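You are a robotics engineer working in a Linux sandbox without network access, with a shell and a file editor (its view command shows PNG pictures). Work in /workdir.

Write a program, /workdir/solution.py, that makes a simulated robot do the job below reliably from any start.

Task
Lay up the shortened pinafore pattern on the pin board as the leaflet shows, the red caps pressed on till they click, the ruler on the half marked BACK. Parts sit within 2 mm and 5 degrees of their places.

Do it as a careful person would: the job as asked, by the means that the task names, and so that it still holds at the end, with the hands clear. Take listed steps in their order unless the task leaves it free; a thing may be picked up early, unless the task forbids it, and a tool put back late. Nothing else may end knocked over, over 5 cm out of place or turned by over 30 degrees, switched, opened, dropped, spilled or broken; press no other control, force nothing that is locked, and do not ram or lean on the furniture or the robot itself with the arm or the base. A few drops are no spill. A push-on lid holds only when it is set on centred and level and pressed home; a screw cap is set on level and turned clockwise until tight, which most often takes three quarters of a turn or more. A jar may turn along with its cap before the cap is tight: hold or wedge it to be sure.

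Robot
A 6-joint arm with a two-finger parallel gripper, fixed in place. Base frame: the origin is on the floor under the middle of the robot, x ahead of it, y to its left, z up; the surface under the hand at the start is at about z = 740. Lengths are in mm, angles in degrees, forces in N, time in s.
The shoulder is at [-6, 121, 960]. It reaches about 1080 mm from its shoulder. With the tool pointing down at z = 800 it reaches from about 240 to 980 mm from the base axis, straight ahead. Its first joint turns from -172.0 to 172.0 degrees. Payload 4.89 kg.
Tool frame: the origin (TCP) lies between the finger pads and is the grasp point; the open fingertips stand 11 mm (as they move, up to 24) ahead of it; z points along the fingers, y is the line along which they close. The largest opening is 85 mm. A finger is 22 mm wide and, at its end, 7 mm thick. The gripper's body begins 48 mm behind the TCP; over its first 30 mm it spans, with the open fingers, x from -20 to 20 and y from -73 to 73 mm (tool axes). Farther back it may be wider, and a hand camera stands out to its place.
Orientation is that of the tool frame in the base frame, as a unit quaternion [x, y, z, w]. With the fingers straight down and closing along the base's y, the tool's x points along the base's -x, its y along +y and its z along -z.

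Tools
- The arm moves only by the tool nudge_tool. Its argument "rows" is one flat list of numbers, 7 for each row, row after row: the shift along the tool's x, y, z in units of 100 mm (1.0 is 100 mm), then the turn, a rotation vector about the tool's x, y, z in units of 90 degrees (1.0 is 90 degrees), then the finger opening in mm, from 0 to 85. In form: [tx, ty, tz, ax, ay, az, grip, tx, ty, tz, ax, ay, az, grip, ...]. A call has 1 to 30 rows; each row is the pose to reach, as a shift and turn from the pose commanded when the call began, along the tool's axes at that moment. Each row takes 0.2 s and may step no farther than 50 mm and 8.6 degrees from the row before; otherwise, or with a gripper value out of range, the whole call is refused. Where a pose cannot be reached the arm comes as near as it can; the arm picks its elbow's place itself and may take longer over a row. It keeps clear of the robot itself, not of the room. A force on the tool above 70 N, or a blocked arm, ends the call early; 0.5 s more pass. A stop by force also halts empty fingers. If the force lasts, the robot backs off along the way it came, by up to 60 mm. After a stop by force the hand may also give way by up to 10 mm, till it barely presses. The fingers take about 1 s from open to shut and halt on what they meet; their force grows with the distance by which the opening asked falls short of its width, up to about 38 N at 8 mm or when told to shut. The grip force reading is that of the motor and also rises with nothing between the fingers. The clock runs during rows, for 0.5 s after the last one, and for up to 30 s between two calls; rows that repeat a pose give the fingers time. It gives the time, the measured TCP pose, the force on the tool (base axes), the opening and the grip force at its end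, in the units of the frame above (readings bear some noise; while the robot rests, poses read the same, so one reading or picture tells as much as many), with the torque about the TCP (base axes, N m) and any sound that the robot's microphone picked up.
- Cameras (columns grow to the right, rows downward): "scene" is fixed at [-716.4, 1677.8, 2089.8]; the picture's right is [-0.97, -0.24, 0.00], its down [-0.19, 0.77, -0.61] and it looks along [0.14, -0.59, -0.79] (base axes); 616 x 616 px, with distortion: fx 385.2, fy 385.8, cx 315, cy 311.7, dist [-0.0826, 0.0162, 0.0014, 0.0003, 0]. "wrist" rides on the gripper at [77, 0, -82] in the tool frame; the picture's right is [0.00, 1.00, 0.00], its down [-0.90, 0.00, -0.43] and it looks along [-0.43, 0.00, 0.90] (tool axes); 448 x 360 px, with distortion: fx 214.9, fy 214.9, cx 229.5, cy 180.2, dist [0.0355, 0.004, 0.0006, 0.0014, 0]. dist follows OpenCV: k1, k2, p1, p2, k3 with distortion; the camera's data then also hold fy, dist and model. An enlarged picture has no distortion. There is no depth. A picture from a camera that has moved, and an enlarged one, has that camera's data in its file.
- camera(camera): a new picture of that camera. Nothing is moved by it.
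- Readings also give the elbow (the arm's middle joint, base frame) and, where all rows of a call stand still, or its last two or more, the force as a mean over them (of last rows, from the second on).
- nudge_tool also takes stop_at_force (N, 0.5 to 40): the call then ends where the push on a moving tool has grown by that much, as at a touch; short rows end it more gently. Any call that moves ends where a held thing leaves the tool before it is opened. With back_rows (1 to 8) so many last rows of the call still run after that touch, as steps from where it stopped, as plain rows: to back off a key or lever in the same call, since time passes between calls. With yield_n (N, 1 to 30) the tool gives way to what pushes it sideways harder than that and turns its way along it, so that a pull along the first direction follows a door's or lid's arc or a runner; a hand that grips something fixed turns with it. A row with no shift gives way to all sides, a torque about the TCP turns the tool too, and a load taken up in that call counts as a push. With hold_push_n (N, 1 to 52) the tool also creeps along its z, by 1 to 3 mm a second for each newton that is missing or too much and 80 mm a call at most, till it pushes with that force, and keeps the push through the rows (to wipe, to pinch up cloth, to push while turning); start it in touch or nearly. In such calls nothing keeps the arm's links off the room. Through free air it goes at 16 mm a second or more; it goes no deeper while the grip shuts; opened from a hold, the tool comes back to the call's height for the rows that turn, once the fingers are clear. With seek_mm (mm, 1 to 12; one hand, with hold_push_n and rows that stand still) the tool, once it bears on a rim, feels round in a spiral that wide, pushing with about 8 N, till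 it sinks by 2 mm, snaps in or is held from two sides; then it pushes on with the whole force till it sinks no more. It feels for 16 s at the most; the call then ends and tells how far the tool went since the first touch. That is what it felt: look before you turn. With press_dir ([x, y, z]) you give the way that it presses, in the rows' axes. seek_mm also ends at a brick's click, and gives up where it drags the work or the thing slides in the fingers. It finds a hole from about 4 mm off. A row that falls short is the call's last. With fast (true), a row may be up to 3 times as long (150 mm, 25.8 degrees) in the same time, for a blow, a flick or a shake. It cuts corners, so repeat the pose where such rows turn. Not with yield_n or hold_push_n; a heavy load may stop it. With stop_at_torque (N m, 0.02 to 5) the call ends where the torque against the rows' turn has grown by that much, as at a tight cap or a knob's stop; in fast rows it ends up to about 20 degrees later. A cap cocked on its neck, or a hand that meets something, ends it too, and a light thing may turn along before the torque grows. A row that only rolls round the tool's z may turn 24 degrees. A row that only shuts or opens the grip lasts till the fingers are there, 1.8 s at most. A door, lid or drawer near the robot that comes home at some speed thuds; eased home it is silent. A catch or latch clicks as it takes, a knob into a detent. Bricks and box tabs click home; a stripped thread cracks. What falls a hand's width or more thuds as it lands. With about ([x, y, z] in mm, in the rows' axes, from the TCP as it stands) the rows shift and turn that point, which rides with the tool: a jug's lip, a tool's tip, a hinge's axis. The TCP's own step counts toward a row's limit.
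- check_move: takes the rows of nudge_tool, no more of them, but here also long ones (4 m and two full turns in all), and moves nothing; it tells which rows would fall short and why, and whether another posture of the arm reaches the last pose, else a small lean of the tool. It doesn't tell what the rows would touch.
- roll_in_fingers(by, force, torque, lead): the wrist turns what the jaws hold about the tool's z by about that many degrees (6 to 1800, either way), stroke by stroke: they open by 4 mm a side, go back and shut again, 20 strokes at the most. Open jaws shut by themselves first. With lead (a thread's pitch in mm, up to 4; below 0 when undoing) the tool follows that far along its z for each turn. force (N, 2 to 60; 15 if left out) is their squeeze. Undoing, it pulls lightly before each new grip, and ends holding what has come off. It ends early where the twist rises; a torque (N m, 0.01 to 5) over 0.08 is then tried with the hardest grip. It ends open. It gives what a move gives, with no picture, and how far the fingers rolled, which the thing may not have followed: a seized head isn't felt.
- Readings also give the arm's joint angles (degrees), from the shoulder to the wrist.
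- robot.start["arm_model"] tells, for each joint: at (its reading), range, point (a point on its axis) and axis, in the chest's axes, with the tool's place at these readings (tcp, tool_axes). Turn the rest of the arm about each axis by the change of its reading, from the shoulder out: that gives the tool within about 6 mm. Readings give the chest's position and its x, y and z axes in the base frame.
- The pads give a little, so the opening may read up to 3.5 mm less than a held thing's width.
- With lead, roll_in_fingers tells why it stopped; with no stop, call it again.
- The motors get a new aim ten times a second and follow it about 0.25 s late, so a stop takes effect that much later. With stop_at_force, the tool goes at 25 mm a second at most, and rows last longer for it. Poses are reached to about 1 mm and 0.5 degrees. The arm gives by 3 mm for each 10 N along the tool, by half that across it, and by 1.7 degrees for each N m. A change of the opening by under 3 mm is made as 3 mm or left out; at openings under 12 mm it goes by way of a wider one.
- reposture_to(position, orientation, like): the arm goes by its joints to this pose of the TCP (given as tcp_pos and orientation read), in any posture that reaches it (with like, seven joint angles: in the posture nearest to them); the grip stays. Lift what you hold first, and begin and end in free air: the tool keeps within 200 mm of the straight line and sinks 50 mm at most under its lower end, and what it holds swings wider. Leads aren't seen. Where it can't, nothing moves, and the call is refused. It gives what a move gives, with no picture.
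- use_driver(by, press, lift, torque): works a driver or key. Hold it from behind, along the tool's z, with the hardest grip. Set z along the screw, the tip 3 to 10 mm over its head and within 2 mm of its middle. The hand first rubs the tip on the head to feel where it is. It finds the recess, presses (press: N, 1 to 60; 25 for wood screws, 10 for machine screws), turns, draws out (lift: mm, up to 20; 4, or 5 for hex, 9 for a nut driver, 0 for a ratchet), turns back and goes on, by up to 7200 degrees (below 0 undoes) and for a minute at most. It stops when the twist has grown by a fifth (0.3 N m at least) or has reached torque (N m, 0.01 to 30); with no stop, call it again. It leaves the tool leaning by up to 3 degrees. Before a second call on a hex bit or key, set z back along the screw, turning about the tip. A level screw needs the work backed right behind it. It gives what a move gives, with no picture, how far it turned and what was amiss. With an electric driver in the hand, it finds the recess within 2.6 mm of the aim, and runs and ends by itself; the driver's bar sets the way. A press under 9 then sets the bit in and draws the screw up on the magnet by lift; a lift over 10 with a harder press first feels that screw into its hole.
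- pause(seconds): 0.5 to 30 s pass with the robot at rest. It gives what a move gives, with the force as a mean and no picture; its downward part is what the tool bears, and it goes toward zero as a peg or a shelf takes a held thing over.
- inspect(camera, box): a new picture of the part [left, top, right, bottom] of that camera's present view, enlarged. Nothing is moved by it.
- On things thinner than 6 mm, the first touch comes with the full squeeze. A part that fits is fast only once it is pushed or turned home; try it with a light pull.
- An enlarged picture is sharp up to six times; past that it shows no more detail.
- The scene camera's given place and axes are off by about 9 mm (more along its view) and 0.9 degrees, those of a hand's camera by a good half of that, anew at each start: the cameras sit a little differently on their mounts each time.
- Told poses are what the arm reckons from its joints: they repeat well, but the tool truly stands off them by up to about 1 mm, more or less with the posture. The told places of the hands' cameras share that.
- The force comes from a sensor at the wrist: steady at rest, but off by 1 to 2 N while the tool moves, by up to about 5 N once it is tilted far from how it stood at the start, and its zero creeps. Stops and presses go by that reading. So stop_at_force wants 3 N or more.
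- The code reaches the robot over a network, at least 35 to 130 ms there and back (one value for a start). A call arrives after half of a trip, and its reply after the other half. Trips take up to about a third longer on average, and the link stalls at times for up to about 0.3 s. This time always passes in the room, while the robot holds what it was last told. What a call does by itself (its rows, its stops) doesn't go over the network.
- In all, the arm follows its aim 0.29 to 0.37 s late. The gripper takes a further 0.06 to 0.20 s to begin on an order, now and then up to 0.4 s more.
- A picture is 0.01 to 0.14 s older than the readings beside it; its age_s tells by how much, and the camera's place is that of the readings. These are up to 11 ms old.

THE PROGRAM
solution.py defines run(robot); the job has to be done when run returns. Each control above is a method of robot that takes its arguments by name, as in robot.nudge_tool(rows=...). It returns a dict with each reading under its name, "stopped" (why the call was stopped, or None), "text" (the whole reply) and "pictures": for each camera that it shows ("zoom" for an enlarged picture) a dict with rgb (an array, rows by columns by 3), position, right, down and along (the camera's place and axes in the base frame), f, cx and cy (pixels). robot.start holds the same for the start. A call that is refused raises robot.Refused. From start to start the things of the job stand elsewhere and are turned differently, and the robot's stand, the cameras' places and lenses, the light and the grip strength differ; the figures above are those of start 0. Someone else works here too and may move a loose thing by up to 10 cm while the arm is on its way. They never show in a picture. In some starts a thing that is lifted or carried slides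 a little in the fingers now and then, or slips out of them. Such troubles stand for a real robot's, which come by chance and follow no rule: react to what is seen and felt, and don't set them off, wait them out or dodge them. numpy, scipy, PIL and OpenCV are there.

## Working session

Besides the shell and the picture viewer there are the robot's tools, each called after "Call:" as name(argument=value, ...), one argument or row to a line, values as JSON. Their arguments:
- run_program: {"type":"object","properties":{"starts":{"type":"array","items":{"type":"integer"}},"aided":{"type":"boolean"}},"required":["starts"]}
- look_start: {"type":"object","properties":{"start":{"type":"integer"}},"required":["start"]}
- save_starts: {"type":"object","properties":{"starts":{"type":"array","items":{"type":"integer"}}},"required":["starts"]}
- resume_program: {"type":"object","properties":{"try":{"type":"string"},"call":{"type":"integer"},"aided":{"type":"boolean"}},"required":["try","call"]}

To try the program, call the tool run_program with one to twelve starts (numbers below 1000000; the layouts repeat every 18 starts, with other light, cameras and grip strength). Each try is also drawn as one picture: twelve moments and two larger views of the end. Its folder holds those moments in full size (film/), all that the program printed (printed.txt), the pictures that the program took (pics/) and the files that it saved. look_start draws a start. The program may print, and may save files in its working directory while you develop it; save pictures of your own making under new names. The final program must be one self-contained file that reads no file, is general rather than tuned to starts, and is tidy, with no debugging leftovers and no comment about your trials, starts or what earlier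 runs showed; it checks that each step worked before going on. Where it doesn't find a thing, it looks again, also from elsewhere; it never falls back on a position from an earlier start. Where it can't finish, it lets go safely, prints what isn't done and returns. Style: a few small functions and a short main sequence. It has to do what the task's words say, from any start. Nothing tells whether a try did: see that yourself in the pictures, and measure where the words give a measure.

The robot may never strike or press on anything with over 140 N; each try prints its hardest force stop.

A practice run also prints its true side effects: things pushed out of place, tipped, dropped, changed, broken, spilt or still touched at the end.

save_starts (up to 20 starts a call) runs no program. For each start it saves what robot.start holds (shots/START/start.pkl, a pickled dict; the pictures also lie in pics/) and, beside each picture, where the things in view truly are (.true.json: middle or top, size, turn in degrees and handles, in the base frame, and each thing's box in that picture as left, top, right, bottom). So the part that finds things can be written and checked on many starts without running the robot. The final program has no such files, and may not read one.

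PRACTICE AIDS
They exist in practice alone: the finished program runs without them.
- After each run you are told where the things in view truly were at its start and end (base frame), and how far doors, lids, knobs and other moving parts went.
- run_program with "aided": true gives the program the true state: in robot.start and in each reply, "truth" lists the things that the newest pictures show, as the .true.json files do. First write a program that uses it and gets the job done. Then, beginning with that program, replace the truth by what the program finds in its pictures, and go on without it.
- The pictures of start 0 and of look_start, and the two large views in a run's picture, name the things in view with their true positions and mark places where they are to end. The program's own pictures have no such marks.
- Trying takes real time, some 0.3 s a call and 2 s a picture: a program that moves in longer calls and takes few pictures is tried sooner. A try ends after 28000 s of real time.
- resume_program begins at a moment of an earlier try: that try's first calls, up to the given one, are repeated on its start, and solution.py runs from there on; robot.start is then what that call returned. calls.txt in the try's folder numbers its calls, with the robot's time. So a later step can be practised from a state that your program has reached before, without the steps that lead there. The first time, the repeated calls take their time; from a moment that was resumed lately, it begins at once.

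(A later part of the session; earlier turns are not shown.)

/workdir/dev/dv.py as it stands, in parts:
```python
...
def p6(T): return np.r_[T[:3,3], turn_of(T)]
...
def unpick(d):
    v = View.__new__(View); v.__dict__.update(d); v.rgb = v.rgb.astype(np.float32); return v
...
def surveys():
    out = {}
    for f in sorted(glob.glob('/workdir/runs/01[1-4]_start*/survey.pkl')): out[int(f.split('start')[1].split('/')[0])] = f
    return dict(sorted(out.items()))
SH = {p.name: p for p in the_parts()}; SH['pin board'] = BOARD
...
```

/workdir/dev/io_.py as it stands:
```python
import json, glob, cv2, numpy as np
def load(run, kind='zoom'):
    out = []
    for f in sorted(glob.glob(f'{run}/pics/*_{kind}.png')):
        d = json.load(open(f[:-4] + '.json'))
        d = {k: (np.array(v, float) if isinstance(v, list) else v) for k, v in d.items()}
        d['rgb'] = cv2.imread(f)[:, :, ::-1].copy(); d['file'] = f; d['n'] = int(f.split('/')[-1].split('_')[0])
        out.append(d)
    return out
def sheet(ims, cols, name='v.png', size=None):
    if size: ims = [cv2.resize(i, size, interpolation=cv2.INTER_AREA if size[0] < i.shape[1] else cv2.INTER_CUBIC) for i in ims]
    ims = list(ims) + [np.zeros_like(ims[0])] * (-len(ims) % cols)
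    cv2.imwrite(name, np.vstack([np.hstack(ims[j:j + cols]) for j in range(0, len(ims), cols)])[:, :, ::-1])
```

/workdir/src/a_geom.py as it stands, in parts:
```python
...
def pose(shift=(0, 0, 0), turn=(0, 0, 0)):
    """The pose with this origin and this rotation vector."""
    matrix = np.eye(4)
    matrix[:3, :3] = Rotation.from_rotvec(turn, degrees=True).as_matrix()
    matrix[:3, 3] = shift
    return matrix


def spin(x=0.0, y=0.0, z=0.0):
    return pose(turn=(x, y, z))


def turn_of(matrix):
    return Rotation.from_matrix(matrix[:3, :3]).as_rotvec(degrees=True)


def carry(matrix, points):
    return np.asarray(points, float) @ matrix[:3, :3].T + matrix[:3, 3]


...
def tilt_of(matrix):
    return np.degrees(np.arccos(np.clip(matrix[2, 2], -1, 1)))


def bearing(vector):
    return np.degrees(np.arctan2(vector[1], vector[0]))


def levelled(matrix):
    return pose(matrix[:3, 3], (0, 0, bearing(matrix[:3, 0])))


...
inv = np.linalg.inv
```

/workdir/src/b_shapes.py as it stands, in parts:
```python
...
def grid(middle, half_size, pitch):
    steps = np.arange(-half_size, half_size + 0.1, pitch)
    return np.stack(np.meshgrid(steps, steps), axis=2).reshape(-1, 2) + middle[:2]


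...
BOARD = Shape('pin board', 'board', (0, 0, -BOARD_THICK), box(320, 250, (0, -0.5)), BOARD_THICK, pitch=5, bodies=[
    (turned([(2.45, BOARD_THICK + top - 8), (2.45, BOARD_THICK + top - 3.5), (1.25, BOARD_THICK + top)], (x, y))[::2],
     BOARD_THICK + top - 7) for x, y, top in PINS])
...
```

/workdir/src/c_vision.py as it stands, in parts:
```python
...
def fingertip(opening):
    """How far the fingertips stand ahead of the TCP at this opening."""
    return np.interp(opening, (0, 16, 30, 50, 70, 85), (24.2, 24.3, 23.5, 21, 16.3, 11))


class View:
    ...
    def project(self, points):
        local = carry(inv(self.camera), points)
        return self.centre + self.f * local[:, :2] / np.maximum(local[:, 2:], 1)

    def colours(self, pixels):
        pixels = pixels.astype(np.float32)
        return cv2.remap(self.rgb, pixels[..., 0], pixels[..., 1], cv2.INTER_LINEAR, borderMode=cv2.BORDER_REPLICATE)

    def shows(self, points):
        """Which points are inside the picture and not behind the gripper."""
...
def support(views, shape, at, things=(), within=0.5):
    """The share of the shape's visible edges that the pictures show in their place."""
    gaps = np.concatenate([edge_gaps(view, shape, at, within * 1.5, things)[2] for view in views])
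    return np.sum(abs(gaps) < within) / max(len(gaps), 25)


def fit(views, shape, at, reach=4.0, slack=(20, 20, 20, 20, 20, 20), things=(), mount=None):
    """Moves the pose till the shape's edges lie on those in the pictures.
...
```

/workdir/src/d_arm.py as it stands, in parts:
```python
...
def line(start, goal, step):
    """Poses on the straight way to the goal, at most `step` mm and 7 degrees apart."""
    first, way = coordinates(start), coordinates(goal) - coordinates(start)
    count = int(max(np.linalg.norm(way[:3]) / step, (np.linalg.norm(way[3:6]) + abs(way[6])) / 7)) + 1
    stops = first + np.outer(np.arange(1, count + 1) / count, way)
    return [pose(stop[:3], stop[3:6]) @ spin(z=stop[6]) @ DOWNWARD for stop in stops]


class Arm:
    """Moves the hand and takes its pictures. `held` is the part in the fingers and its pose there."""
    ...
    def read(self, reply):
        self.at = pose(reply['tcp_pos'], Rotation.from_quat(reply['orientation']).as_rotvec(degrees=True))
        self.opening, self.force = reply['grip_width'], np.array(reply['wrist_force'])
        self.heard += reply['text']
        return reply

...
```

```bash
cd /workdir && cat > /tmp/a.py <<'E'
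exec(open('/workdir/dev/dv.py').read())
L = pickle.load(open('/workdir/runs/018_start6/log.pkl','rb'))
for tag, goal, at, q, j in L[:95]:
    print(tag, goal[:3,3], at[:3,3], at[:3,3]-goal[:3,3], turn_of(at@inv(goal)), q, np.array(j)[[0,1,3,4,5,6]])
e=np.array([np.r_[at[:3,3]-goal[:3,3], turn_of(at@inv(goal))] for tag,goal,at,q,j in L if tag=='rand'])
print(e.mean(0), e.std(0))
E
python3 /tmp/a.py | awk 'NR<=22 || (NR>=42 && NR<=93 && NR%2==0) || NR>95' | cut -c1-200
```

```text
base [650.3 260.4 900.2] [650.4 260.9 899.5] [ 0.1  0.5 -0.7] [-0.19  0.31  0.18] [-0.218, 0.976, -0.001, -0.003] [ 11.9  27.1  93.  119.7  90.1 -13.3]
x [650.45 260.4  900.2 ] [650.2 260.6 899.9] [-0.25  0.2  -0.3 ] [-0.05  0.22  0.07] [-0.217, 0.976, 0.0, -0.002] [ 11.9  27.   93.1 119.9  90.  -13.3]
x [650.6 260.4 900.2] [650.2 260.6 899.9] [-0.4  0.2 -0.3] [-0.05  0.22  0.07] [-0.217, 0.976, 0.0, -0.002] [ 11.9  27.   93.1 119.9  90.  -13.3]
x [650.75 260.4  900.2 ] [650.2 260.6 899.9] [-0.55  0.2  -0.3 ] [-0.05  0.22  0.07] [-0.217, 0.976, 0.0, -0.002] [ 11.9  27.   93.1 119.9  90.  -13.3]
x [650.9 260.4 900.2] [650.2 260.6 899.9] [-0.7  0.2 -0.3] [-0.05  0.22  0.07] [-0.217, 0.976, 0.0, -0.002] [ 11.9  27.   93.1 119.9  90.  -13.3]
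x [651.05 260.4  900.2 ] [651.2 260.  899.7] [ 0.15 -0.4  -0.5 ] [-0.05  0.22  0.07] [-0.217, 0.976, 0.0, -0.002] [ 11.8  27.1  93.  119.8  90.  -13.4]
x [651.2 260.4 900.2] [651.2 260.  899.7] [ 0.  -0.4 -0.5] [-0.05  0.22  0.07] [-0.217, 0.976, 0.0, -0.002] [ 11.8  27.1  93.  119.8  90.  -13.4]
x [651.35 260.4  900.2 ] [651.2 260.  899.7] [-0.15 -0.4  -0.5 ] [-0.05  0.22  0.07] [-0.217, 0.976, 0.0, -0.002] [ 11.8  27.1  93.  119.8  90.  -13.4]
x [651.5 260.4 900.2] [651.2 260.  899.7] [-0.3 -0.4 -0.5] [-0.05  0.22  0.07] [-0.217, 0.976, 0.0, -0.002] [ 11.8  27.1  93.  119.8  90.  -13.4]
x [651.65 260.4  900.2 ] [651.2 260.  899.7] [-0.45 -0.4  -0.5 ] [-0.05  0.22  0.07] [-0.217, 0.976, 0.0, -0.002] [ 11.8  27.1  93.  119.8  90.  -13.4]
x [651.8 260.4 900.2] [651.2 260.  899.7] [-0.6 -0.4 -0.5] [-0.05  0.22  0.07] [-0.217, 0.976, 0.0, -0.002] [ 11.8  27.1  93.  119.8  90.  -13.4]
x [651.95 260.4  900.2 ] [651.2 260.  899.7] [-0.75 -0.4  -0.5 ] [-0.05  0.22  0.07] [-0.217, 0.976, 0.0, -0.002] [ 11.8  27.1  93.  119.8  90.  -13.4]
x [652.1 260.4 900.2] [651.2 260.  899.7] [-0.9 -0.4 -0.5] [-0.05  0.22  0.07] [-0.217, 0.976, 0.0, -0.002] [ 11.8  27.1  93.  119.8  90.  -13.4]
x [652.25 260.4  900.2 ] [652.4 260.  899.7] [ 0.15 -0.4  -0.5 ] [-0.05  0.22  0.07] [-0.217, 0.976, 0.0, -0.002] [ 11.8  27.2  92.8 119.7  90.  -13.4]
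x [652.4 260.4 900.2] [652.4 260.  899.7] [ 0.  -0.4 -0.5] [-0.05  0.22  0.07] [-0.217, 0.976, 0.0, -0.002] [ 11.8  27.2  92.8 119.8  90.  -13.4]
x [652.55 260.4  900.2 ] [652.4 260.  899.7] [-0.15 -0.4  -0.5 ] [-0.05  0.22  0.07] [-0.217, 0.976, 0.0, -0.002] [ 11.8  27.2  92.8 119.8  90.  -13.4]
x [652.7 260.4 900.2] [652.4 260.  899.7] [-0.3 -0.4 -0.5] [-0.05  0.22  0.07] [-0.217, 0.976, 0.0, -0.002] [ 11.8  27.2  92.8 119.8  90.  -13.4]
x [652.85 260.4  900.2 ] [652.4 260.  899.7] [-0.45 -0.4  -0.5 ] [-0.05  0.22  0.07] [-0.217, 0.976, 0.0, -0.002] [ 11.8  27.2  92.8 119.8  90.  -13.4]
x [653.  260.4 900.2] [652.4 260.  899.7] [-0.6 -0.4 -0.5] [-0.05  0.22  0.07] [-0.217, 0.976, 0.0, -0.002] [ 11.8  27.2  92.8 119.8  90.  -13.4]
x [653.15 260.4  900.2 ] [652.6 259.1 899.6] [-0.55 -1.3  -0.6 ] [-0.05  0.22  0.07] [-0.217, 0.976, 0.0, -0.002] [ 11.7  27.2  92.8 119.8  90.  -13.5]
x [653.3 260.4 900.2] [652.6 259.1 899.7] [-0.7 -1.3 -0.5] [-0.05  0.22  0.07] [-0.217, 0.976, 0.0, -0.002] [ 11.7  27.2  92.8 119.8  90.  -13.5]
x [653.15 260.4  900.2 ] [652.6 259.1 899.7] [-0.55 -1.3  -0.5 ] [-0.05  0.22  0.07] [-0.217, 0.976, 0.0, -0.002] [ 11.7  27.2  92.8 119.8  90.  -13.5]
z [650.3 260.4 899.5] [650.1 260.7 899.6] [-0.2  0.3  0.1] [-0.05  0.22  0.07] [-0.217, 0.976, 0.0, -0.002] [ 11.9  27.   93.1 119.9  90.  -13.3]
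z [650.3 260.4 898.1] [650.2 260.9 897.5] [-0.1  0.5 -0.6] [-0.05  0.22  0.07] [-0.217, 0.976, 0.0, -0.002] [ 11.9  27.1  93.2 120.1  90.  -13.3]
z [650.3 260.4 896.7] [650.  260.8 896.6] [-0.3  0.4 -0.1] [-0.05  0.22  0.07] [-0.217, 0.976, 0.0, -0.002] [ 11.9  27.2  93.3 120.3  90.  -13.3]
z [650.3 260.4 895.3] [650.1 260.5 895.9] [-0.2  0.1  0.6] [-0.05  0.22  0.07] [-0.217, 0.976, 0.0, -0.002] [ 11.9  27.3  93.4 120.4  90.  -13.3]
z [650.3 260.4 893.9] [650.2 260.5 893.9] [-0.1  0.1 -0. ] [-0.05  0.22  0.07] [-0.217, 0.976, 0.0, -0.002] [ 11.9  27.4  93.5 120.7  90.  -13.3]
z [650.3 260.4 892.5] [650.2 260.4 892.7] [-0.1  0.   0.2] [-0.05  0.22  0.07] [-0.217, 0.976, 0.0, -0.002] [ 11.9  27.5  93.6 120.8  90.  -13.3]
z [650.3 260.4 891.1] [650.2 260.7 890.6] [-0.1  0.3 -0.5] [-0.05  0.22  0.07] [-0.217, 0.976, 0.0, -0.002] [ 11.9  27.6  93.7 121.1  90.  -13.3]
z [650.3 260.4 889.7] [650.2 260.6 889.8] [-0.1  0.2  0.1] [-0.05  0.22  0.07] [-0.217, 0.976, 0.0, -0.002] [ 11.8  27.7  93.7 121.2  90.  -13.3]
z [650.3 260.4 888.3] [650.2 260.8 888.5] [-0.1  0.4  0.2] [-0.05  0.22  0.07] [-0.217, 0.976, 0.0, -0.002] [ 11.8  27.7  93.8 121.3  90.  -13.3]
z [650.3 260.4 886.9] [650.3 260.5 886.7] [ 0.   0.1 -0.2] [-0.05  0.22  0.07] [-0.217, 0.976, 0.0, -0.002] [ 11.8  27.9  93.9 121.6  90.  -13.3]
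rz [650.3 260.4 900.2] [650.1 260.5 900.4] [-0.2  0.1  0.2] [-0.05  0.22  0.07] [-0.217, 0.976, 0.0, -0.002] [ 11.8  26.9  93.1 119.8  90.  -13.3]
rz [650.3 260.4 900.2] [650.2 260.5 900.4] [-0.1  0.1  0.2] [-0.05  0.22  0.27] [-0.217, 0.976, 0.0, -0.002] [ 11.8  27.   93.1 119.8  90.  -13.3]
rz [650.3 260.4 900.2] [650.2 260.5 900.4] [-0.1  0.1  0.2] [-0.05  0.22 -0.  ] [-0.213, 0.977, 0.0, -0.002] [ 11.8  27.   93.1 119.8  90.  -12.8]
rz [650.3 260.4 900.2] [650.2 260.5 900.4] [-0.1  0.1  0.2] [-0.05  0.22  0.2 ] [-0.213, 0.977, 0.0, -0.002] [ 11.8  27.   93.1 119.8  90.  -12.8]
rz [650.3 260.4 900.2] [650.2 260.5 900.4] [-0.1  0.1  0.2] [-0.05  0.22 -0.07] [-0.209, 0.978, 0.0, -0.002] [ 11.8  27.   93.1 119.8  90.  -12.3]
rz [650.3 260.4 900.2] [650.2 260.5 900.4] [-0.1  0.1  0.2] [-0.05  0.22  0.13] [-0.209, 0.978, 0.0, -0.002] [ 11.8  27.   93.1 119.8  90.  -12.3]
rz [650.3 260.4 900.2] [650.2 260.5 900.4] [-0.1  0.1  0.2] [-0.05  0.22  0.33] [-0.209, 0.978, 0.0, -0.002] [ 11.8  27.   93.1 119.8  90.  -12.3]
rz [650.3 260.4 900.2] [650.2 260.5 900.4] [-0.1  0.1  0.2] [-0.05  0.22  0.05] [-0.205, 0.979, 0.0, -0.002] [ 11.8  27.   93.1 119.8  90.  -11.8]
rx [650.3 260.4 900.2] [650.2 260.5 900.4] [-0.1  0.1  0.2] [-0.05  0.22  0.18] [-0.218, 0.976, 0.0, -0.002] [ 11.8  27.   93.1 119.8  90.  -13.3]
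rx [650.3 260.4 900.2] [650.2 260.5 900.4] [-0.1  0.1  0.2] [0.13 0.31 0.18] [-0.218, 0.976, 0.0, -0.002] [ 11.8  27.   93.1 119.8  90.  -13.3]
rx [650.3 260.4 900.2] [650.1 260.5 900.5] [-0.2  0.1  0.3] [-0.15 -0.18  0.18] [-0.218, 0.976, -0.005, 0.002] [ 12.   26.8  93.4 120.5  90.6 -13.1]
rx [650.3 260.4 900.2] [650.1 260.5 900.4] [-0.2  0.1  0.2] [ 0.03 -0.09  0.18] [-0.218, 0.976, -0.005, 0.002] [ 12.   26.8  93.4 120.5  90.5 -13.1]
rx [650.3 260.4 900.2] [650.1 260.5 900.4] [-0.2  0.1  0.2] [ 0.21 -0.01  0.18] [-0.218, 0.976, -0.005, 0.002] [ 12.   26.8  93.4 120.5  90.5 -13.1]
rx [650.3 260.4 900.2] [650.  260.7 900.3] [-0.3  0.3  0.1] [-0.05 -0.02  0.18] [-0.218, 0.976, -0.009, 0.002] [ 12.2  26.9  93.4 120.5  91.  -12.9]
rx [650.3 260.4 900.2] [650.1 260.6 900.4] [-0.2  0.2  0.2] [0.13 0.06 0.18] [-0.218, 0.976, -0.009, 0.002] [ 12.2  26.9  93.4 120.5  91.  -12.9]
rx [650.3 260.4 900.2] [650.1 260.6 900.4] [-0.2  0.2  0.2] [0.31 0.15 0.18] [-0.218, 0.976, -0.009, 0.002] [ 12.2  26.9  93.4 120.5  91.  -12.9]
[-0.24 -0.25 -0.08  0.02  0.01  0.03] [0.26 0.25 0.29 0.15 0.13 0.16]
```

```bash
cd /workdir && cat > /tmp/a.py <<'E'
exec(open('/workdir/dev/dv.py').read())
L = pickle.load(open('/workdir/runs/018_start6/log.pkl','rb'))
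last=None
for tag, goal, at, q, j in L[:62]:
    if last is None or np.abs(at[:3,3]-last).max()>0.15: print(tag, goal[:3,3], at[:3,3], 'tool frame', (at[:3,3]-L[0][1][:3,3])@L[0][1][:3,:3], (goal[:3,3]-L[0][1][:3,3])@L[0][1][:3,:3])
    last=at[:3,3]
P=np.array([at[:3,3] for tag,goal,at,q,j in L if tag=='rand']); G=np.array([goal[:3,3] for tag,goal,at,q,j in L if tag=='rand'])
print('z frac', np.abs(np.exp(2j*np.pi*P[:,2]).mean()))
best=[]
for th in np.arange(0,180,0.05):
    u=np.array([np.cos(np.radians(th)),np.sin(np.radians(th))]); best.append((np.abs(np.exp(2j*np.pi*P[:,:2]@u).mean()),th))
print(sorted(best)[::-1][:8])
prev=None
R=[l for l in L if l[0]=='rand']
for a,b in zip(R[:12],R[1:13]):
    print((inv(a[2])@b[2])[:3,3], (inv(a[1])@b[1])[:3,3], turn_of(inv(a[2])@b[2]), turn_of(inv(a[1])@b[1]), b[2][:3,3]-b[1][:3,3])
E
python3 /tmp/a.py
```

```text
base [650.3 260.4 900.2] [650.4 260.9 899.5] tool frame [-0.3   0.41  0.7 ] [0. 0. 0.]
x [650.45 260.4  900.2 ] [650.2 260.6 899.9] tool frame [0.01 0.22 0.3 ] [-0.14 -0.06  0.  ]
x [651.05 260.4  900.2 ] [651.2 260.  899.7] tool frame [-0.65 -0.74  0.5 ] [-0.68 -0.32  0.  ]
x [652.25 260.4  900.2 ] [652.4 260.  899.7] tool frame [-1.73 -1.25  0.5 ] [-1.77 -0.82  0.  ]
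x [653.15 260.4  900.2 ] [652.6 259.1 899.6] tool frame [-1.54 -2.15  0.6 ] [-2.58 -1.2   0.  ]
x [652.55 260.4  900.2 ] [652.3 260.1 899.9] tool frame [-1.69 -1.12  0.3 ] [-2.04 -0.95  0.  ]
x [651.8 260.4 900.2] [651.3 259.9 899.7] tool frame [-0.69 -0.88  0.5 ] [-1.36 -0.63  0.  ]
x [650.6 260.4 900.2] [650.1 260.7 899.7] tool frame [0.05 0.36 0.5 ] [-0.27 -0.13  0.  ]
z [650.3 260.4 898.8] [650.2 260.6 898.8] tool frame [0.01 0.22 1.4 ] [0.  0.  1.4]
z [650.3 260.4 898.1] [650.2 260.9 897.5] tool frame [-0.12  0.5   2.7 ] [0.  0.  2.1]
z [650.3 260.4 896.7] [650.  260.8 896.6] tool frame [0.1  0.49 3.6 ] [0.  0.  3.5]
z [650.3 260.4 896. ] [650.1 260.5 895.9] tool frame [0.14 0.18 4.3 ] [0.  0.  4.2]
z [650.3 260.4 894.6] [650.1 260.7 894.6] tool frame [0.05 0.36 5.6 ] [0.  0.  5.6]
z [650.3 260.4 893.9] [650.2 260.5 893.9] tool frame [0.05 0.13 6.3 ] [0.  0.  6.3]
z [650.3 260.4 892.5] [650.2 260.4 892.7] tool frame [0.09 0.04 7.5 ] [0.  0.  7.7]
z [650.3 260.4 891.8] [650.2 260.7 891.5] tool frame [-0.04  0.31  8.7 ] [0.  0.  8.4]
z [650.3 260.4 891.1] [650.2 260.7 890.6] tool frame [-0.04  0.31  9.6 ] [0.  0.  9.1]
z [650.3 260.4 889.7] [650.2 260.6 889.8] tool frame [ 0.01  0.22 10.4 ] [ 0.   0.  10.5]
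z [650.3 260.4 889. ] [650.2 260.8 888.4] tool frame [-0.08  0.4  11.8 ] [ 0.   0.  11.2]
z [650.3 260.4 887.6] [650.3 260.7 887.7] tool frame [-0.13  0.27 12.5 ] [ 0.   0.  12.6]
z [650.3 260.4 886.9] [650.3 260.5 886.7] tool frame [-0.04  0.09 13.5 ] [ 0.   0.  13.3]
z [650.3 260.4 886.2] [650.1 260.6 885.6] tool frame [ 0.1   0.27 14.6 ] [ 0.  0. 14.]
rz [650.3 260.4 900.2] [650.1 260.5 900.4] tool frame [ 0.14  0.18 -0.2 ] [0. 0. 0.]
z frac 0.24274916604442293
[(np.float64(0.40990837829719534), np.float64(41.6)), (np.float64(0.40931033152844276), np.float64(41.650000000000006)), (np.float64(0.40803426392378467), np.float64(41.550000000000004)), (np.float64(0.4061903299875951), np.float64(41.7)), (np.float64(0.4037606812119451), np.float64(41.5)), (np.float64(0.4005230492311742), np.float64(41.75)), (np.float64(0.3971814233774671), np.float64(41.45)), (np.float64(0.39230894868309096), np.float64(41.800000000000004))]
[ -5.84  17.6  -20.44] [ -5.73  18.03 -19.65] [ 3.71 -0.11 -3.49] [ 3.71  0.02 -3.6 ] [-0.07 -0.38  0.36]
[  3.95 -29.14  -6.62] [  3.85 -29.57  -6.47] [-2.77  0.19  1.97] [-3.06  0.17  2.12] [-0.3  -0.04  0.41]
[12.91 22.59 29.41] [12.98 22.85 28.92] [-0.35 -0.55  0.46] [-0.21 -0.77  0.41] [-0.19 -0.41 -0.13]
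[-10.32  -5.76 -39.14] [-10.38  -5.62 -39.04] [ 3.22 -0.24  0.14] [3.43 0.04 0.03] [-0.02 -0.45 -0.09]
[-3.22  0.87 34.65] [-3.19  0.14 34.46] [-0.68 -0.64 -1.16] [-1.03 -0.66 -1.36] [-0.34  0.34 -0.3 ]
[ -1.2   20.77 -32.58] [ -1.34  21.06 -32.29] [-1.67  0.09 -0.  ] [-1.46  0.18  0.04] [-0.33  0.12 -0.06]
[  5.56 -22.61  21.77] [  5.56 -21.98  21.51] [ 1.92 -1.21  1.05] [ 2.14 -1.37  1.2 ] [-0.07 -0.42 -0.36]
[ 10.48  26.56 -16.98] [ 10.05  26.03 -16.73] [-2.11  2.57 -2.12] [-2.61  2.58 -2.27] [-0.66 -0.21  0.02]
[  2.35 -29.39  13.04] [  2.94 -29.16  13.01] [ 1.8  -2.63  0.01] [ 2.27 -2.55 -0.02] [-0.04 -0.21  0.09]
[-3.12  0.56 15.05] [-3.05  0.79 14.43] [-0.64  0.33  2.34] [-0.84  0.28  2.49] [ 0.12 -0.34 -0.53]
[ -4.57  30.55 -11.29] [ -4.93  30.42 -11.07] [-1.65  1.17  1.06] [-1.88  1.34  1.03] [-0.28 -0.38 -0.3 ]
[-9.09 -2.93 -5.64] [-9.   -3.2  -5.57] [0.79 0.16 0.  ] [ 1.28 -0.06  0.28] [-0.32 -0.08 -0.2 ]
```

```bash
cd /workdir
cat > /tmp/a.py <<'E'
exec(open('/workdir/dev/dv.py').read())
d = pickle.load(open('/workdir/runs/016_start6/trace.pkl','rb'))
V=[unpick(v) for v in d['views']]
mount=inv(V[30].told)@V[30].camera
print(p6(mount))
for v in V: v.camera=v.told@mount
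B=pose((645.67,260.28,749.83),(0,0,-90.81))
items=[(k,()) for k in range(1,9)]
for n,vs,at,th in d['fits']:
    if n=='pin board' and len(vs)==2:
        items+=[(k,[(SH[a],b) for a,b in th]) for k in vs]
for k,th in items:
    v=V[k]
    a=fit([v],BOARD,B,3,(3,3,3,1,1,1),th); a=fit([v],BOARD,a,1.5,(3,3,3,1,1,1),th)
    print(k, 'cam',v.camera[:3,3].round(), 'toolyaw %.0f tilt %.0f'%(bearing(-v.tool[:3,0]),180-tilt_of(v.tool)), a[:3,3], turn_of(a@spin(z=90)), '%.2f'%support([v],BOARD,a,th))
E
python3 /tmp/a.py
```

```text
[-0.47  4.52 -2.43  0.47 -0.39  0.55]
1 cam [ 600.  242. 1038.] toolyaw 24 tilt 0 [645.37 260.53 749.72] [-0.2   0.33 -0.78] 0.83
2 cam [493. 194. 988.] toolyaw 24 tilt 27 [645.58 260.1  750.35] [ 0.28  0.07 -0.7 ] 0.94
3 cam [ 623.  266. 1042.] toolyaw -16 tilt 6 [645.65 260.48 749.54] [-0.15  0.38 -0.77] 0.77
4 cam [ 637.  351. 1027.] toolyaw -86 tilt 9 [645.89 260.26 749.5 ] [ 0.17  0.25 -0.88] 0.87
5 cam [ 515.  297. 1008.] toolyaw -16 tilt 19 [645.57 260.32 750.05] [ 0.12 -0.   -0.89] 0.97
6 cam [ 693.  295. 1036.] toolyaw 34 tilt 23 [645.44 260.44 749.06] [-0.22  0.18 -0.74] 0.83
7 cam [ 624.  152. 1020.] toolyaw 79 tilt 14 [645.76 260.18 749.98] [ 0.12  0.2  -0.74] 0.93
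8 cam [ 689.  214. 1034.] toolyaw 134 tilt 4 [645.6  260.28 750.07] [ 0.22  0.03 -0.8 ] 0.84
31 cam [681. 223. 953.] toolyaw 24 tilt 0 [646.22 261.83 749.87] [ 0.19  0.07 -0.62] 0.89
32 cam [636. 323. 952.] toolyaw 25 tilt 0 [644.47 260.91 750.42] [-0.22  0.4  -0.77] 0.93
40 cam [677. 170. 953.] toolyaw 20 tilt 0 [646.69 261.71 750.33] [-0.19  0.27 -0.72] 0.90
41 cam [638. 273. 954.] toolyaw 21 tilt 0 [645.02 261.08 751.42] [-0.09  0.68 -0.81] 0.85
53 cam [578. 247. 953.] toolyaw 31 tilt 0 [645.6  260.5  750.74] [-0.13 -0.19 -0.78] 0.96
54 cam [522. 340. 954.] toolyaw 31 tilt 0 [644.08 259.39 750.74] [-0.65  0.53 -0.92] 0.94
81 cam [569. 147. 954.] toolyaw 22 tilt 0 [647.18 260.38 750.53] [ 0.22 -0.04 -0.73] 0.93
82 cam [527. 249. 954.] toolyaw 22 tilt 0 [645.66 259.65 750.29] [-0.21  0.13 -0.87] 0.97
100 cam [638. 299. 953.] toolyaw 32 tilt 0 [644.88 260.7  751.43] [-0.6   0.27 -0.79] 0.95
101 cam [578. 392. 953.] toolyaw 32 tilt 0 [644.38 259.97 750.86] [-0.32 -0.41 -0.65] 0.96
109 cam [637. 299. 954.] toolyaw 33 tilt 0 [644.98 260.66 751.41] [-0.66  0.25 -0.72] 0.92
110 cam [578. 392. 954.] toolyaw 32 tilt 1 [644.07 259.93 751.19] [-0.41 -0.43 -0.66] 0.97
```

```bash
cd /workdir && cat > /tmp/b.py <<'E'
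exec(open('/workdir/dev/dv.py').read())
d = pickle.load(open('/workdir/runs/016_start6/trace.pkl','rb'))
V=[unpick(v) for v in d['views']]
mount=inv(V[30].told)@V[30].camera
for v in V: v.camera=v.told@mount
B=pose((645.67,260.28,749.83),(0,0,-90.81))
vs=[V[k] for k in list(range(1,9))+[31,32,40,41,53,54]]
for r in (3,1.5): B=fit(vs,BOARD,levelled(B),r,(30,30,30,0.1,0.1,5),mount=mount)
print(p6(B),p6(mount),[round(support([v],BOARD,B),2) for v in vs])
for v in V: v.camera=v.told@mount
pickle.dump((mount,B),open('/tmp/m16.pkl','wb'))
# averaged profiles across edges, by wall width
import matplotlib; matplotlib.use('Agg'); import matplotlib.pyplot as plt
fig,ax=plt.subplots(3,4,figsize=(16,11))
for a,i in zip(ax.ravel(),(1,8,15,26,43,50,54,67,0,14,49,42)):
    n,k,at,th=d['fits'][i]; v=V[k[0]]; sh=SH[n]
    old=unpick(d['views'][k[0]]); at=v.camera@inv(old.camera)@at
    eye=carry(inv(at),v.camera[:3,3])
    w=np.sum((eye-sh.rim)*sh.out,1)/(eye[2]-sh.thick)*sh.thick
    ok=v.shows(carry(at,sh.rim))&(np.arange(len(w))<sh.outer)
    s=np.arange(-4,4.01,0.1)
    for lo,hi in ((-9,-0.3),(-0.3,0.3),(0.3,0.8),(0.8,1.3),(1.3,9)):
        m=ok&(w>lo)&(w<=hi)
        if m.sum()>3:
            P=sh.rim[m][:,None]+s[None,:,None]*sh.out[m][:,None]
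            c=v.colours(v.project(carry(at,P.reshape(-1,3))).reshape(m.sum(),-1,2))
            g=np.linalg.norm(np.diff(c,axis=1),axis=2)
            a.plot(s[1:]-.05,np.median(g,0),label=f'w {w[m].mean():.1f} n{m.sum()}')
    a.legend(); a.set_title(f'{n} {i}'); a.grid()
plt.tight_layout(); plt.savefig('/workdir/v.png',dpi=80)
E
python3 /tmp/b.py
```

```text
[645.7  260.36 749.79   0.07   0.19 -90.05] [-2.14  3.78 -2.33  0.33  0.12 -0.03] [np.float64(0.67), np.float64(0.82), np.float64(0.72), np.float64(0.81), np.float64(0.91), np.float64(0.62), np.float64(0.91), np.float64(0.81), np.float64(0.85), np.float64(0.87), np.float64(0.87), np.float64(0.83), np.float64(0.88), np.float64(0.92)]Traceback (most recent call last):
  File "/tmp/b.py", line 13, in <module>
    import matplotlib; matplotlib.use('Agg'); import matplotlib.pyplot as plt
    ^^^^^^^^^^^^^^^^^
ModuleNotFoundError: No module named 'matplotlib'
```

```bash
cd /workdir && cat > /tmp/b.py <<'E'
exec(open('/workdir/dev/dv.py').read())
d = pickle.load(open('/workdir/runs/016_start6/trace.pkl','rb'))
V=[unpick(v) for v in d['views']]
mount,B=pickle.load(open('/tmp/m16.pkl','rb'))
for v in V: v.camera=v.told@mount
ims=[]
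for i in (1,8,15,26,43,50,54,67,0,14,49,42):
    n,k,at,th=d['fits'][i]; v=V[k[0]]; sh=SH[n]
    old=unpick(d['views'][k[0]]); at=v.camera@inv(old.camera)@at
    eye=carry(inv(at),v.camera[:3,3])
    w=np.sum((eye-sh.rim)*sh.out,1)/(eye[2]-sh.thick)*sh.thick
    ok=v.shows(carry(at,sh.rim))&(np.arange(len(w))<sh.outer)
    s=np.arange(-4,4.01,0.1)
    im=np.full((260,400,3),255,np.uint8)
    for x in range(-4,5): cv2.line(im,(200+50*x,0),(200+50*x,260),(200,200,200) if x else (0,0,0))
    for j,(lo,hi) in enumerate(((-9,-0.3),(-0.3,0.3),(0.3,0.8),(0.8,1.3),(1.3,9))):
        m=ok&(w>lo)&(w<=hi); col=[(0,0,255),(0,160,0),(200,160,0),(255,0,0),(200,0,200)][j]
        if m.sum()>3:
            P=sh.rim[m][:,None]+s[None,:,None]*sh.out[m][:,None]
            c=v.colours(v.project(carry(at,P.reshape(-1,3))).reshape(m.sum(),-1,2))
            g=np.median(np.linalg.norm(np.diff(c,axis=1),axis=2),0)
            cv2.polylines(im,[np.c_[200+50*(s[1:]-.05),255-g*8].astype(np.int32)],False,col,1,cv2.LINE_AA)
            cv2.putText(im,f'w {w[m].mean():.1f} n{m.sum()}',(5,35+15*j),0,0.45,col)
    cv2.putText(im,f'{n} {i}',(5,15),0,0.5,(0,0,0)); ims.append(im)
sheet(ims,4)
E
python3 /tmp/b.py
```

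```text
(no output)
```

View /workdir/v.png

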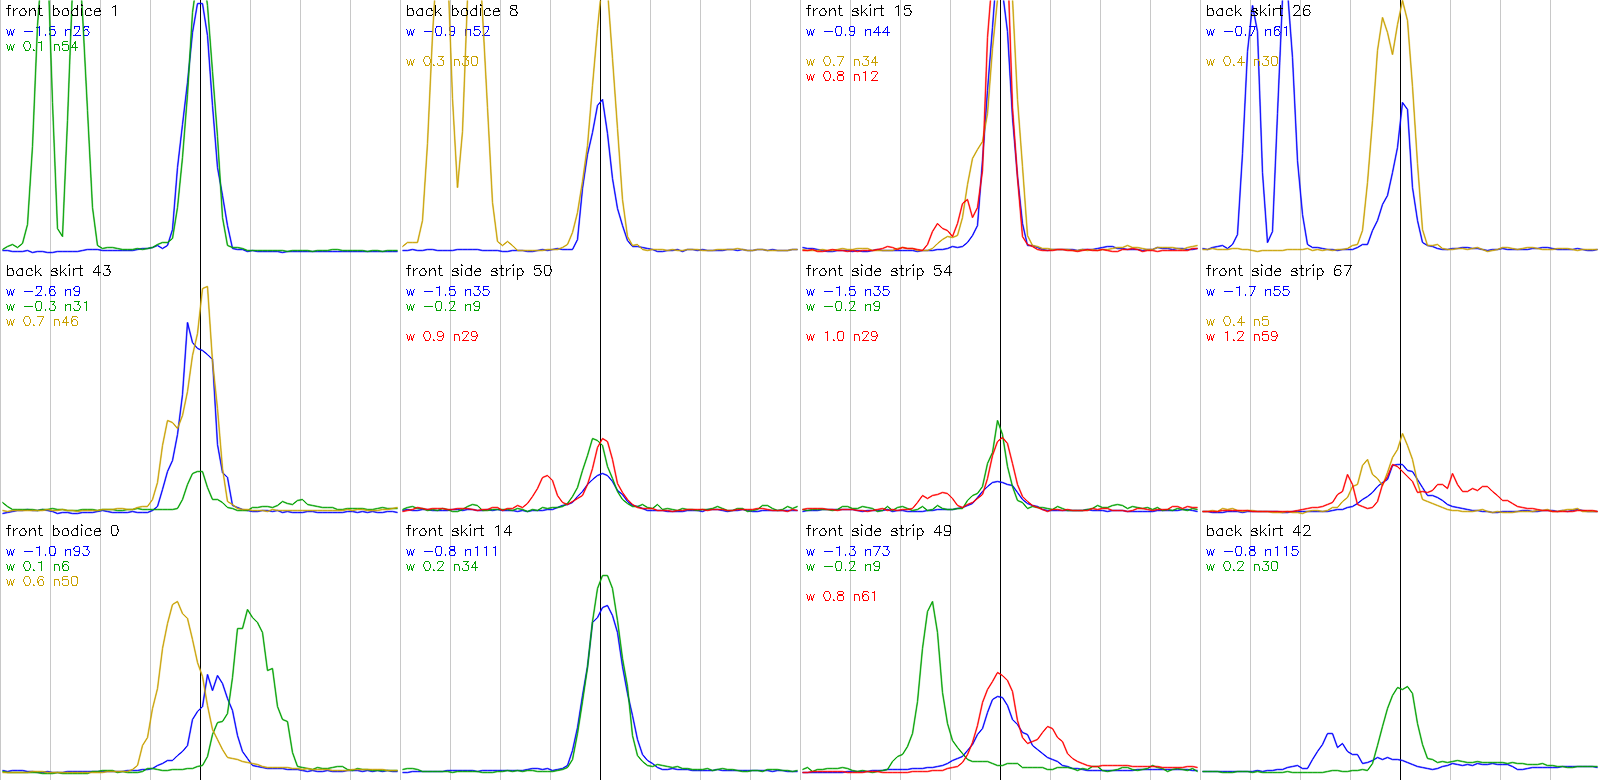

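```bash
cd /workdir && cat > /tmp/c.py <<'E'
exec(open('/workdir/dev/dv.py').read())
d = pickle.load(open('/workdir/runs/016_start6/trace.pkl','rb'))
V=[unpick(v) for v in d['views']]
ims=[]
for k in (87,57,58,86,1,0):
    v=V[k]; h,w=v.rgb.shape[:2]
    px=np.indices((w,h)).transpose(2,1,0).reshape(-1,2)
    P=carry(v.camera,np.c_[(px-v.centre)/v.f,np.ones(len(px))]*260)
    m=v.shows(P).reshape(h,w)
    im=(255*(v.rgb.clip(0,255)/255)**0.6).astype(np.uint8)
    e=cv2.morphologyEx(m.astype(np.uint8),cv2.MORPH_GRADIENT,np.ones((2,2)))>0
    im[e]=(255,0,0); ims.append(im); print(k,v.opening,v.f)
sheet(ims,3,'v.png',(600,480))
E
python3 /tmp/c.py
```

```text
87 14.7 261.8
57 27.6 519.3
58 14.7 448.3
86 14.7 440.4
1 85.1 322.9
0 85.1 219.4
```

View /workdir/v.png

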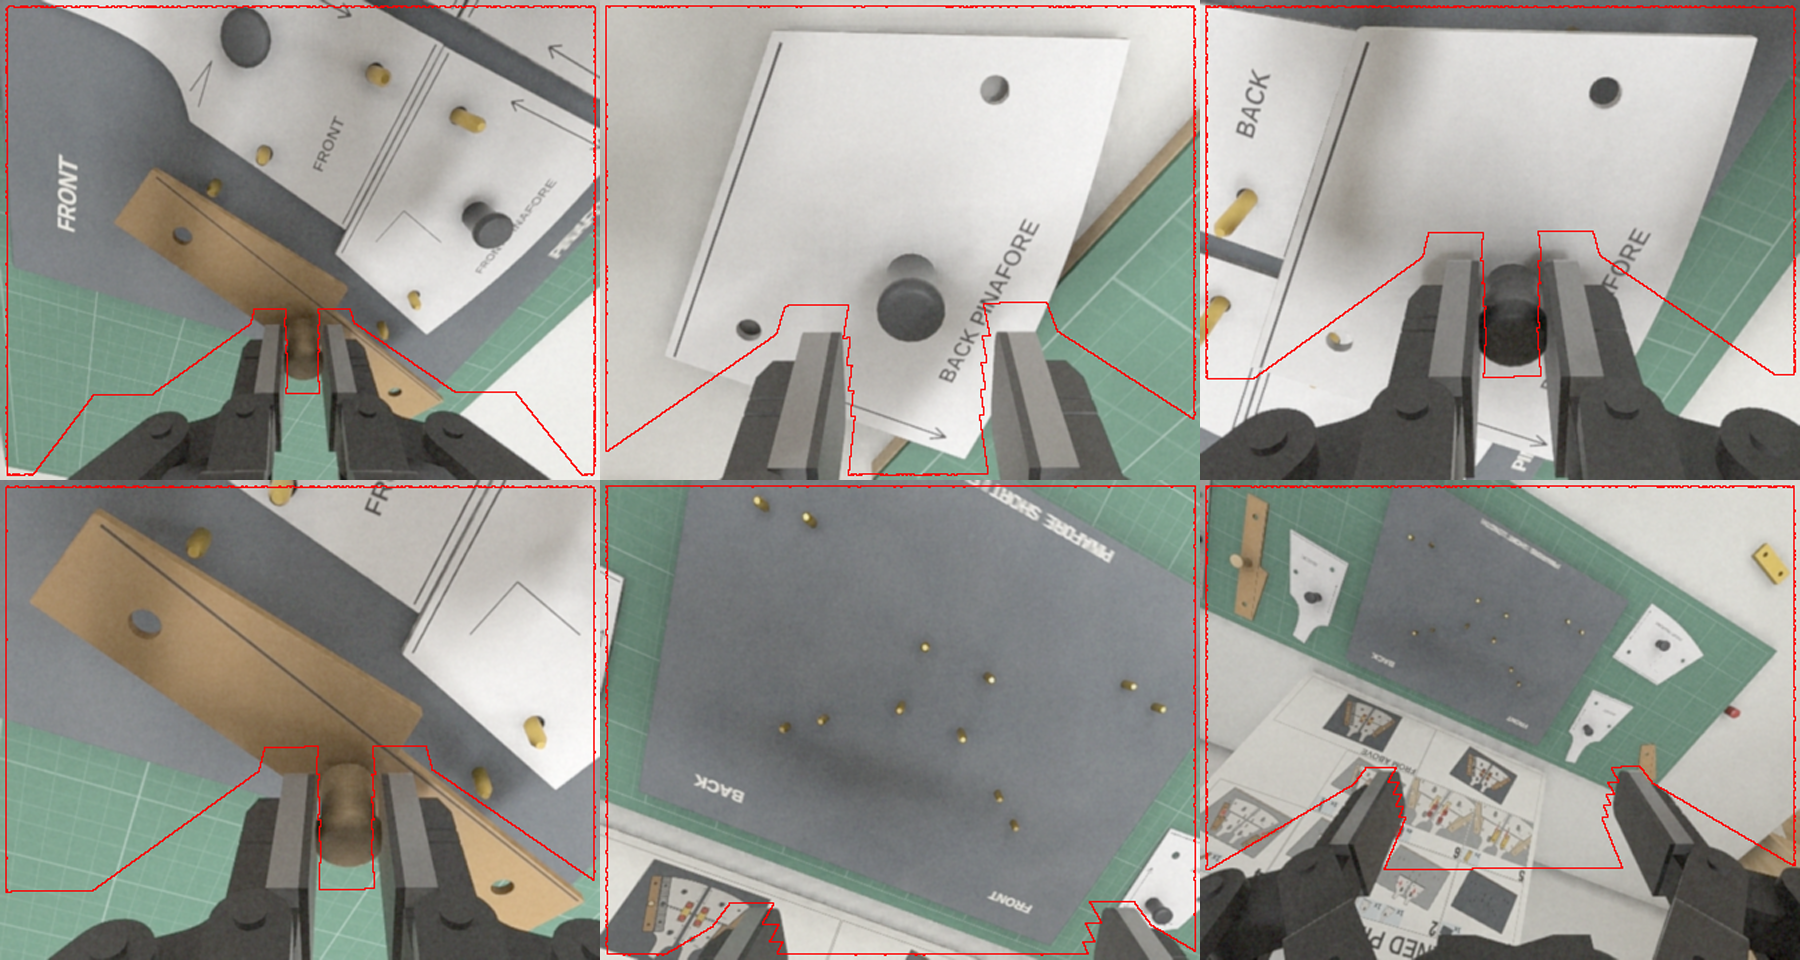

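```bash
cd /workdir && cat > /tmp/c.py <<'E'
exec(open('/workdir/dev/dv.py').read())
d = pickle.load(open('/workdir/runs/016_start6/trace.pkl','rb'))
V=[unpick(v) for v in d['views']]
mount,B=pickle.load(open('/tmp/m16.pkl','rb'))
for v in V: v.camera=v.told@mount
ims=[]
for k in (87,57,0):
    v=V[k]
    ys,bs=np.meshgrid(np.arange(-90,90,0.3),np.arange(-10,75,0.3))
    P=carry(v.tool,np.c_[np.full(ys.size,11),ys.ravel(),fingertip(v.opening)-bs.ravel()])
    im=v.colours(v.project(P).reshape(*ys.shape,2)); im=(255*(im.clip(0,255)/255)**0.6).astype(np.uint8)
    im=cv2.resize(im,None,fx=2,fy=2)
    for s in range(0,61,10):
        for sg in (1,-1):
            x=int((90+sg*(s+v.opening/2))/0.15); cv2.line(im,(x,0),(x,600),(255,0,0),1); cv2.putText(im,str(s),(x,12),0,0.4,(255,255,0))
    for b in range(0,71,10):
        y=int((b+10)/0.15); cv2.line(im,(0,y),(1200,y),(255,0,0),1); cv2.putText(im,str(b),(0,y),0,0.4,(255,255,0))
    ims.append(im)
sheet(ims,1)
E
python3 /tmp/c.py
```

```text
(no output)
```

View /workdir/v.png

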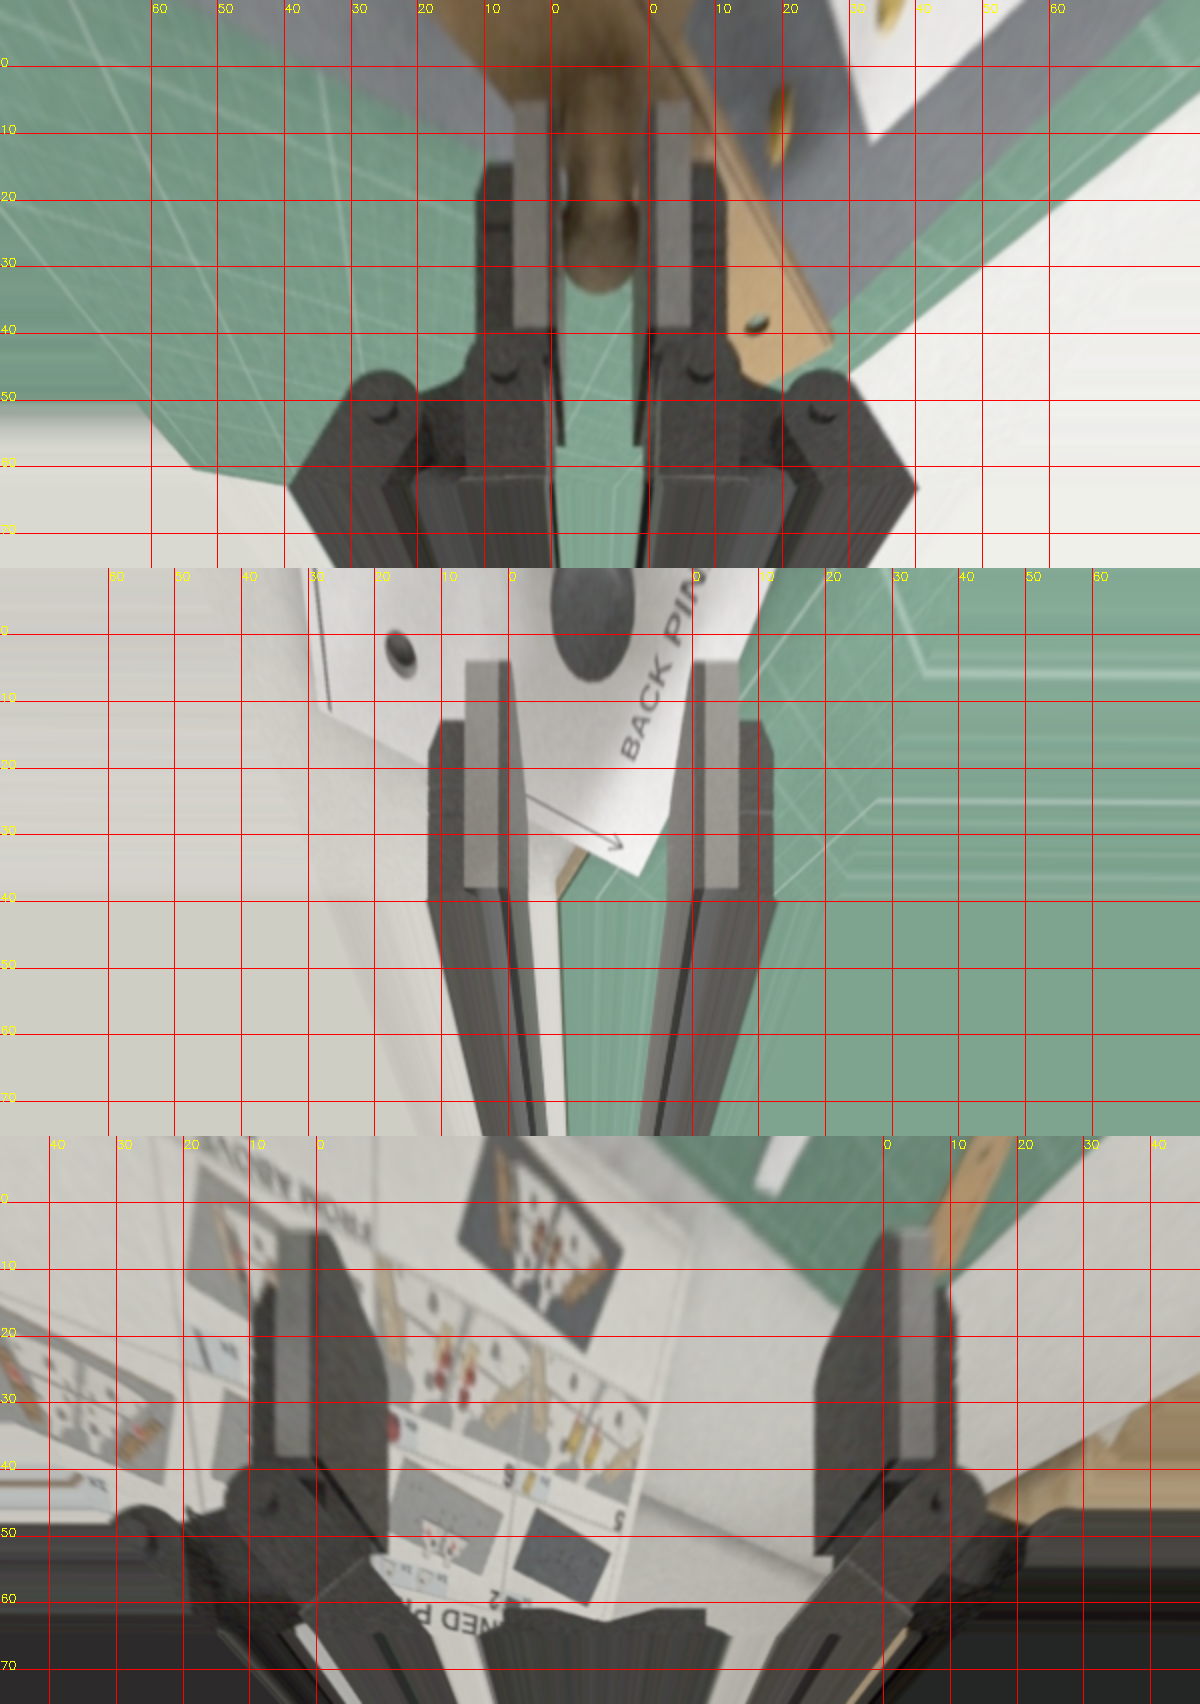

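```bash
cd /workdir && cat > /tmp/c.py <<'E'
exec(open('/workdir/dev/dv.py').read())
ims=[]
S=surveys()
for s,f in S.items():
    d=pickle.load(open(f,'rb'))
    if s==0: print(d.keys() if isinstance(d,dict) else type(d))
    vs=d['views'] if 'views' in d else None
    v=unpick(vs[0])
    row=[]
    for mount in (np.eye(4), d['mount']):
        v.camera=v.told@mount
        ys,bs=np.meshgrid(np.r_[np.arange(-58,-30,0.3),np.arange(30,58,0.3)],np.arange(-10,20,0.3))
        P=carry(v.tool,np.c_[np.full(ys.size,11),ys.ravel(),fingertip(v.opening)-bs.ravel()])
        im=v.colours(v.project(P).reshape(*ys.shape,2)); im=(255*(im.clip(0,255)/255)**0.6).astype(np.uint8)
        im=cv2.resize(im,None,fx=1.5,fy=1.5)
        for b in (0,5): y=int((b+10)/0.2); cv2.line(im,(0,y),(1200,y),(255,0,0),1)
        for y in (58-42.5, 28+12.5): x=int(y/0.2); cv2.line(im,(x,0),(x,600),(255,0,0),1)
        row.append(im)
    ims.append(np.hstack(row))
sheet(ims,3)
E
python3 /tmp/c.py
```

```text
dict_keys(['ncal', 'nsur', 'close', 'views', 'truth', 'board', 'mount', 'table'])
```

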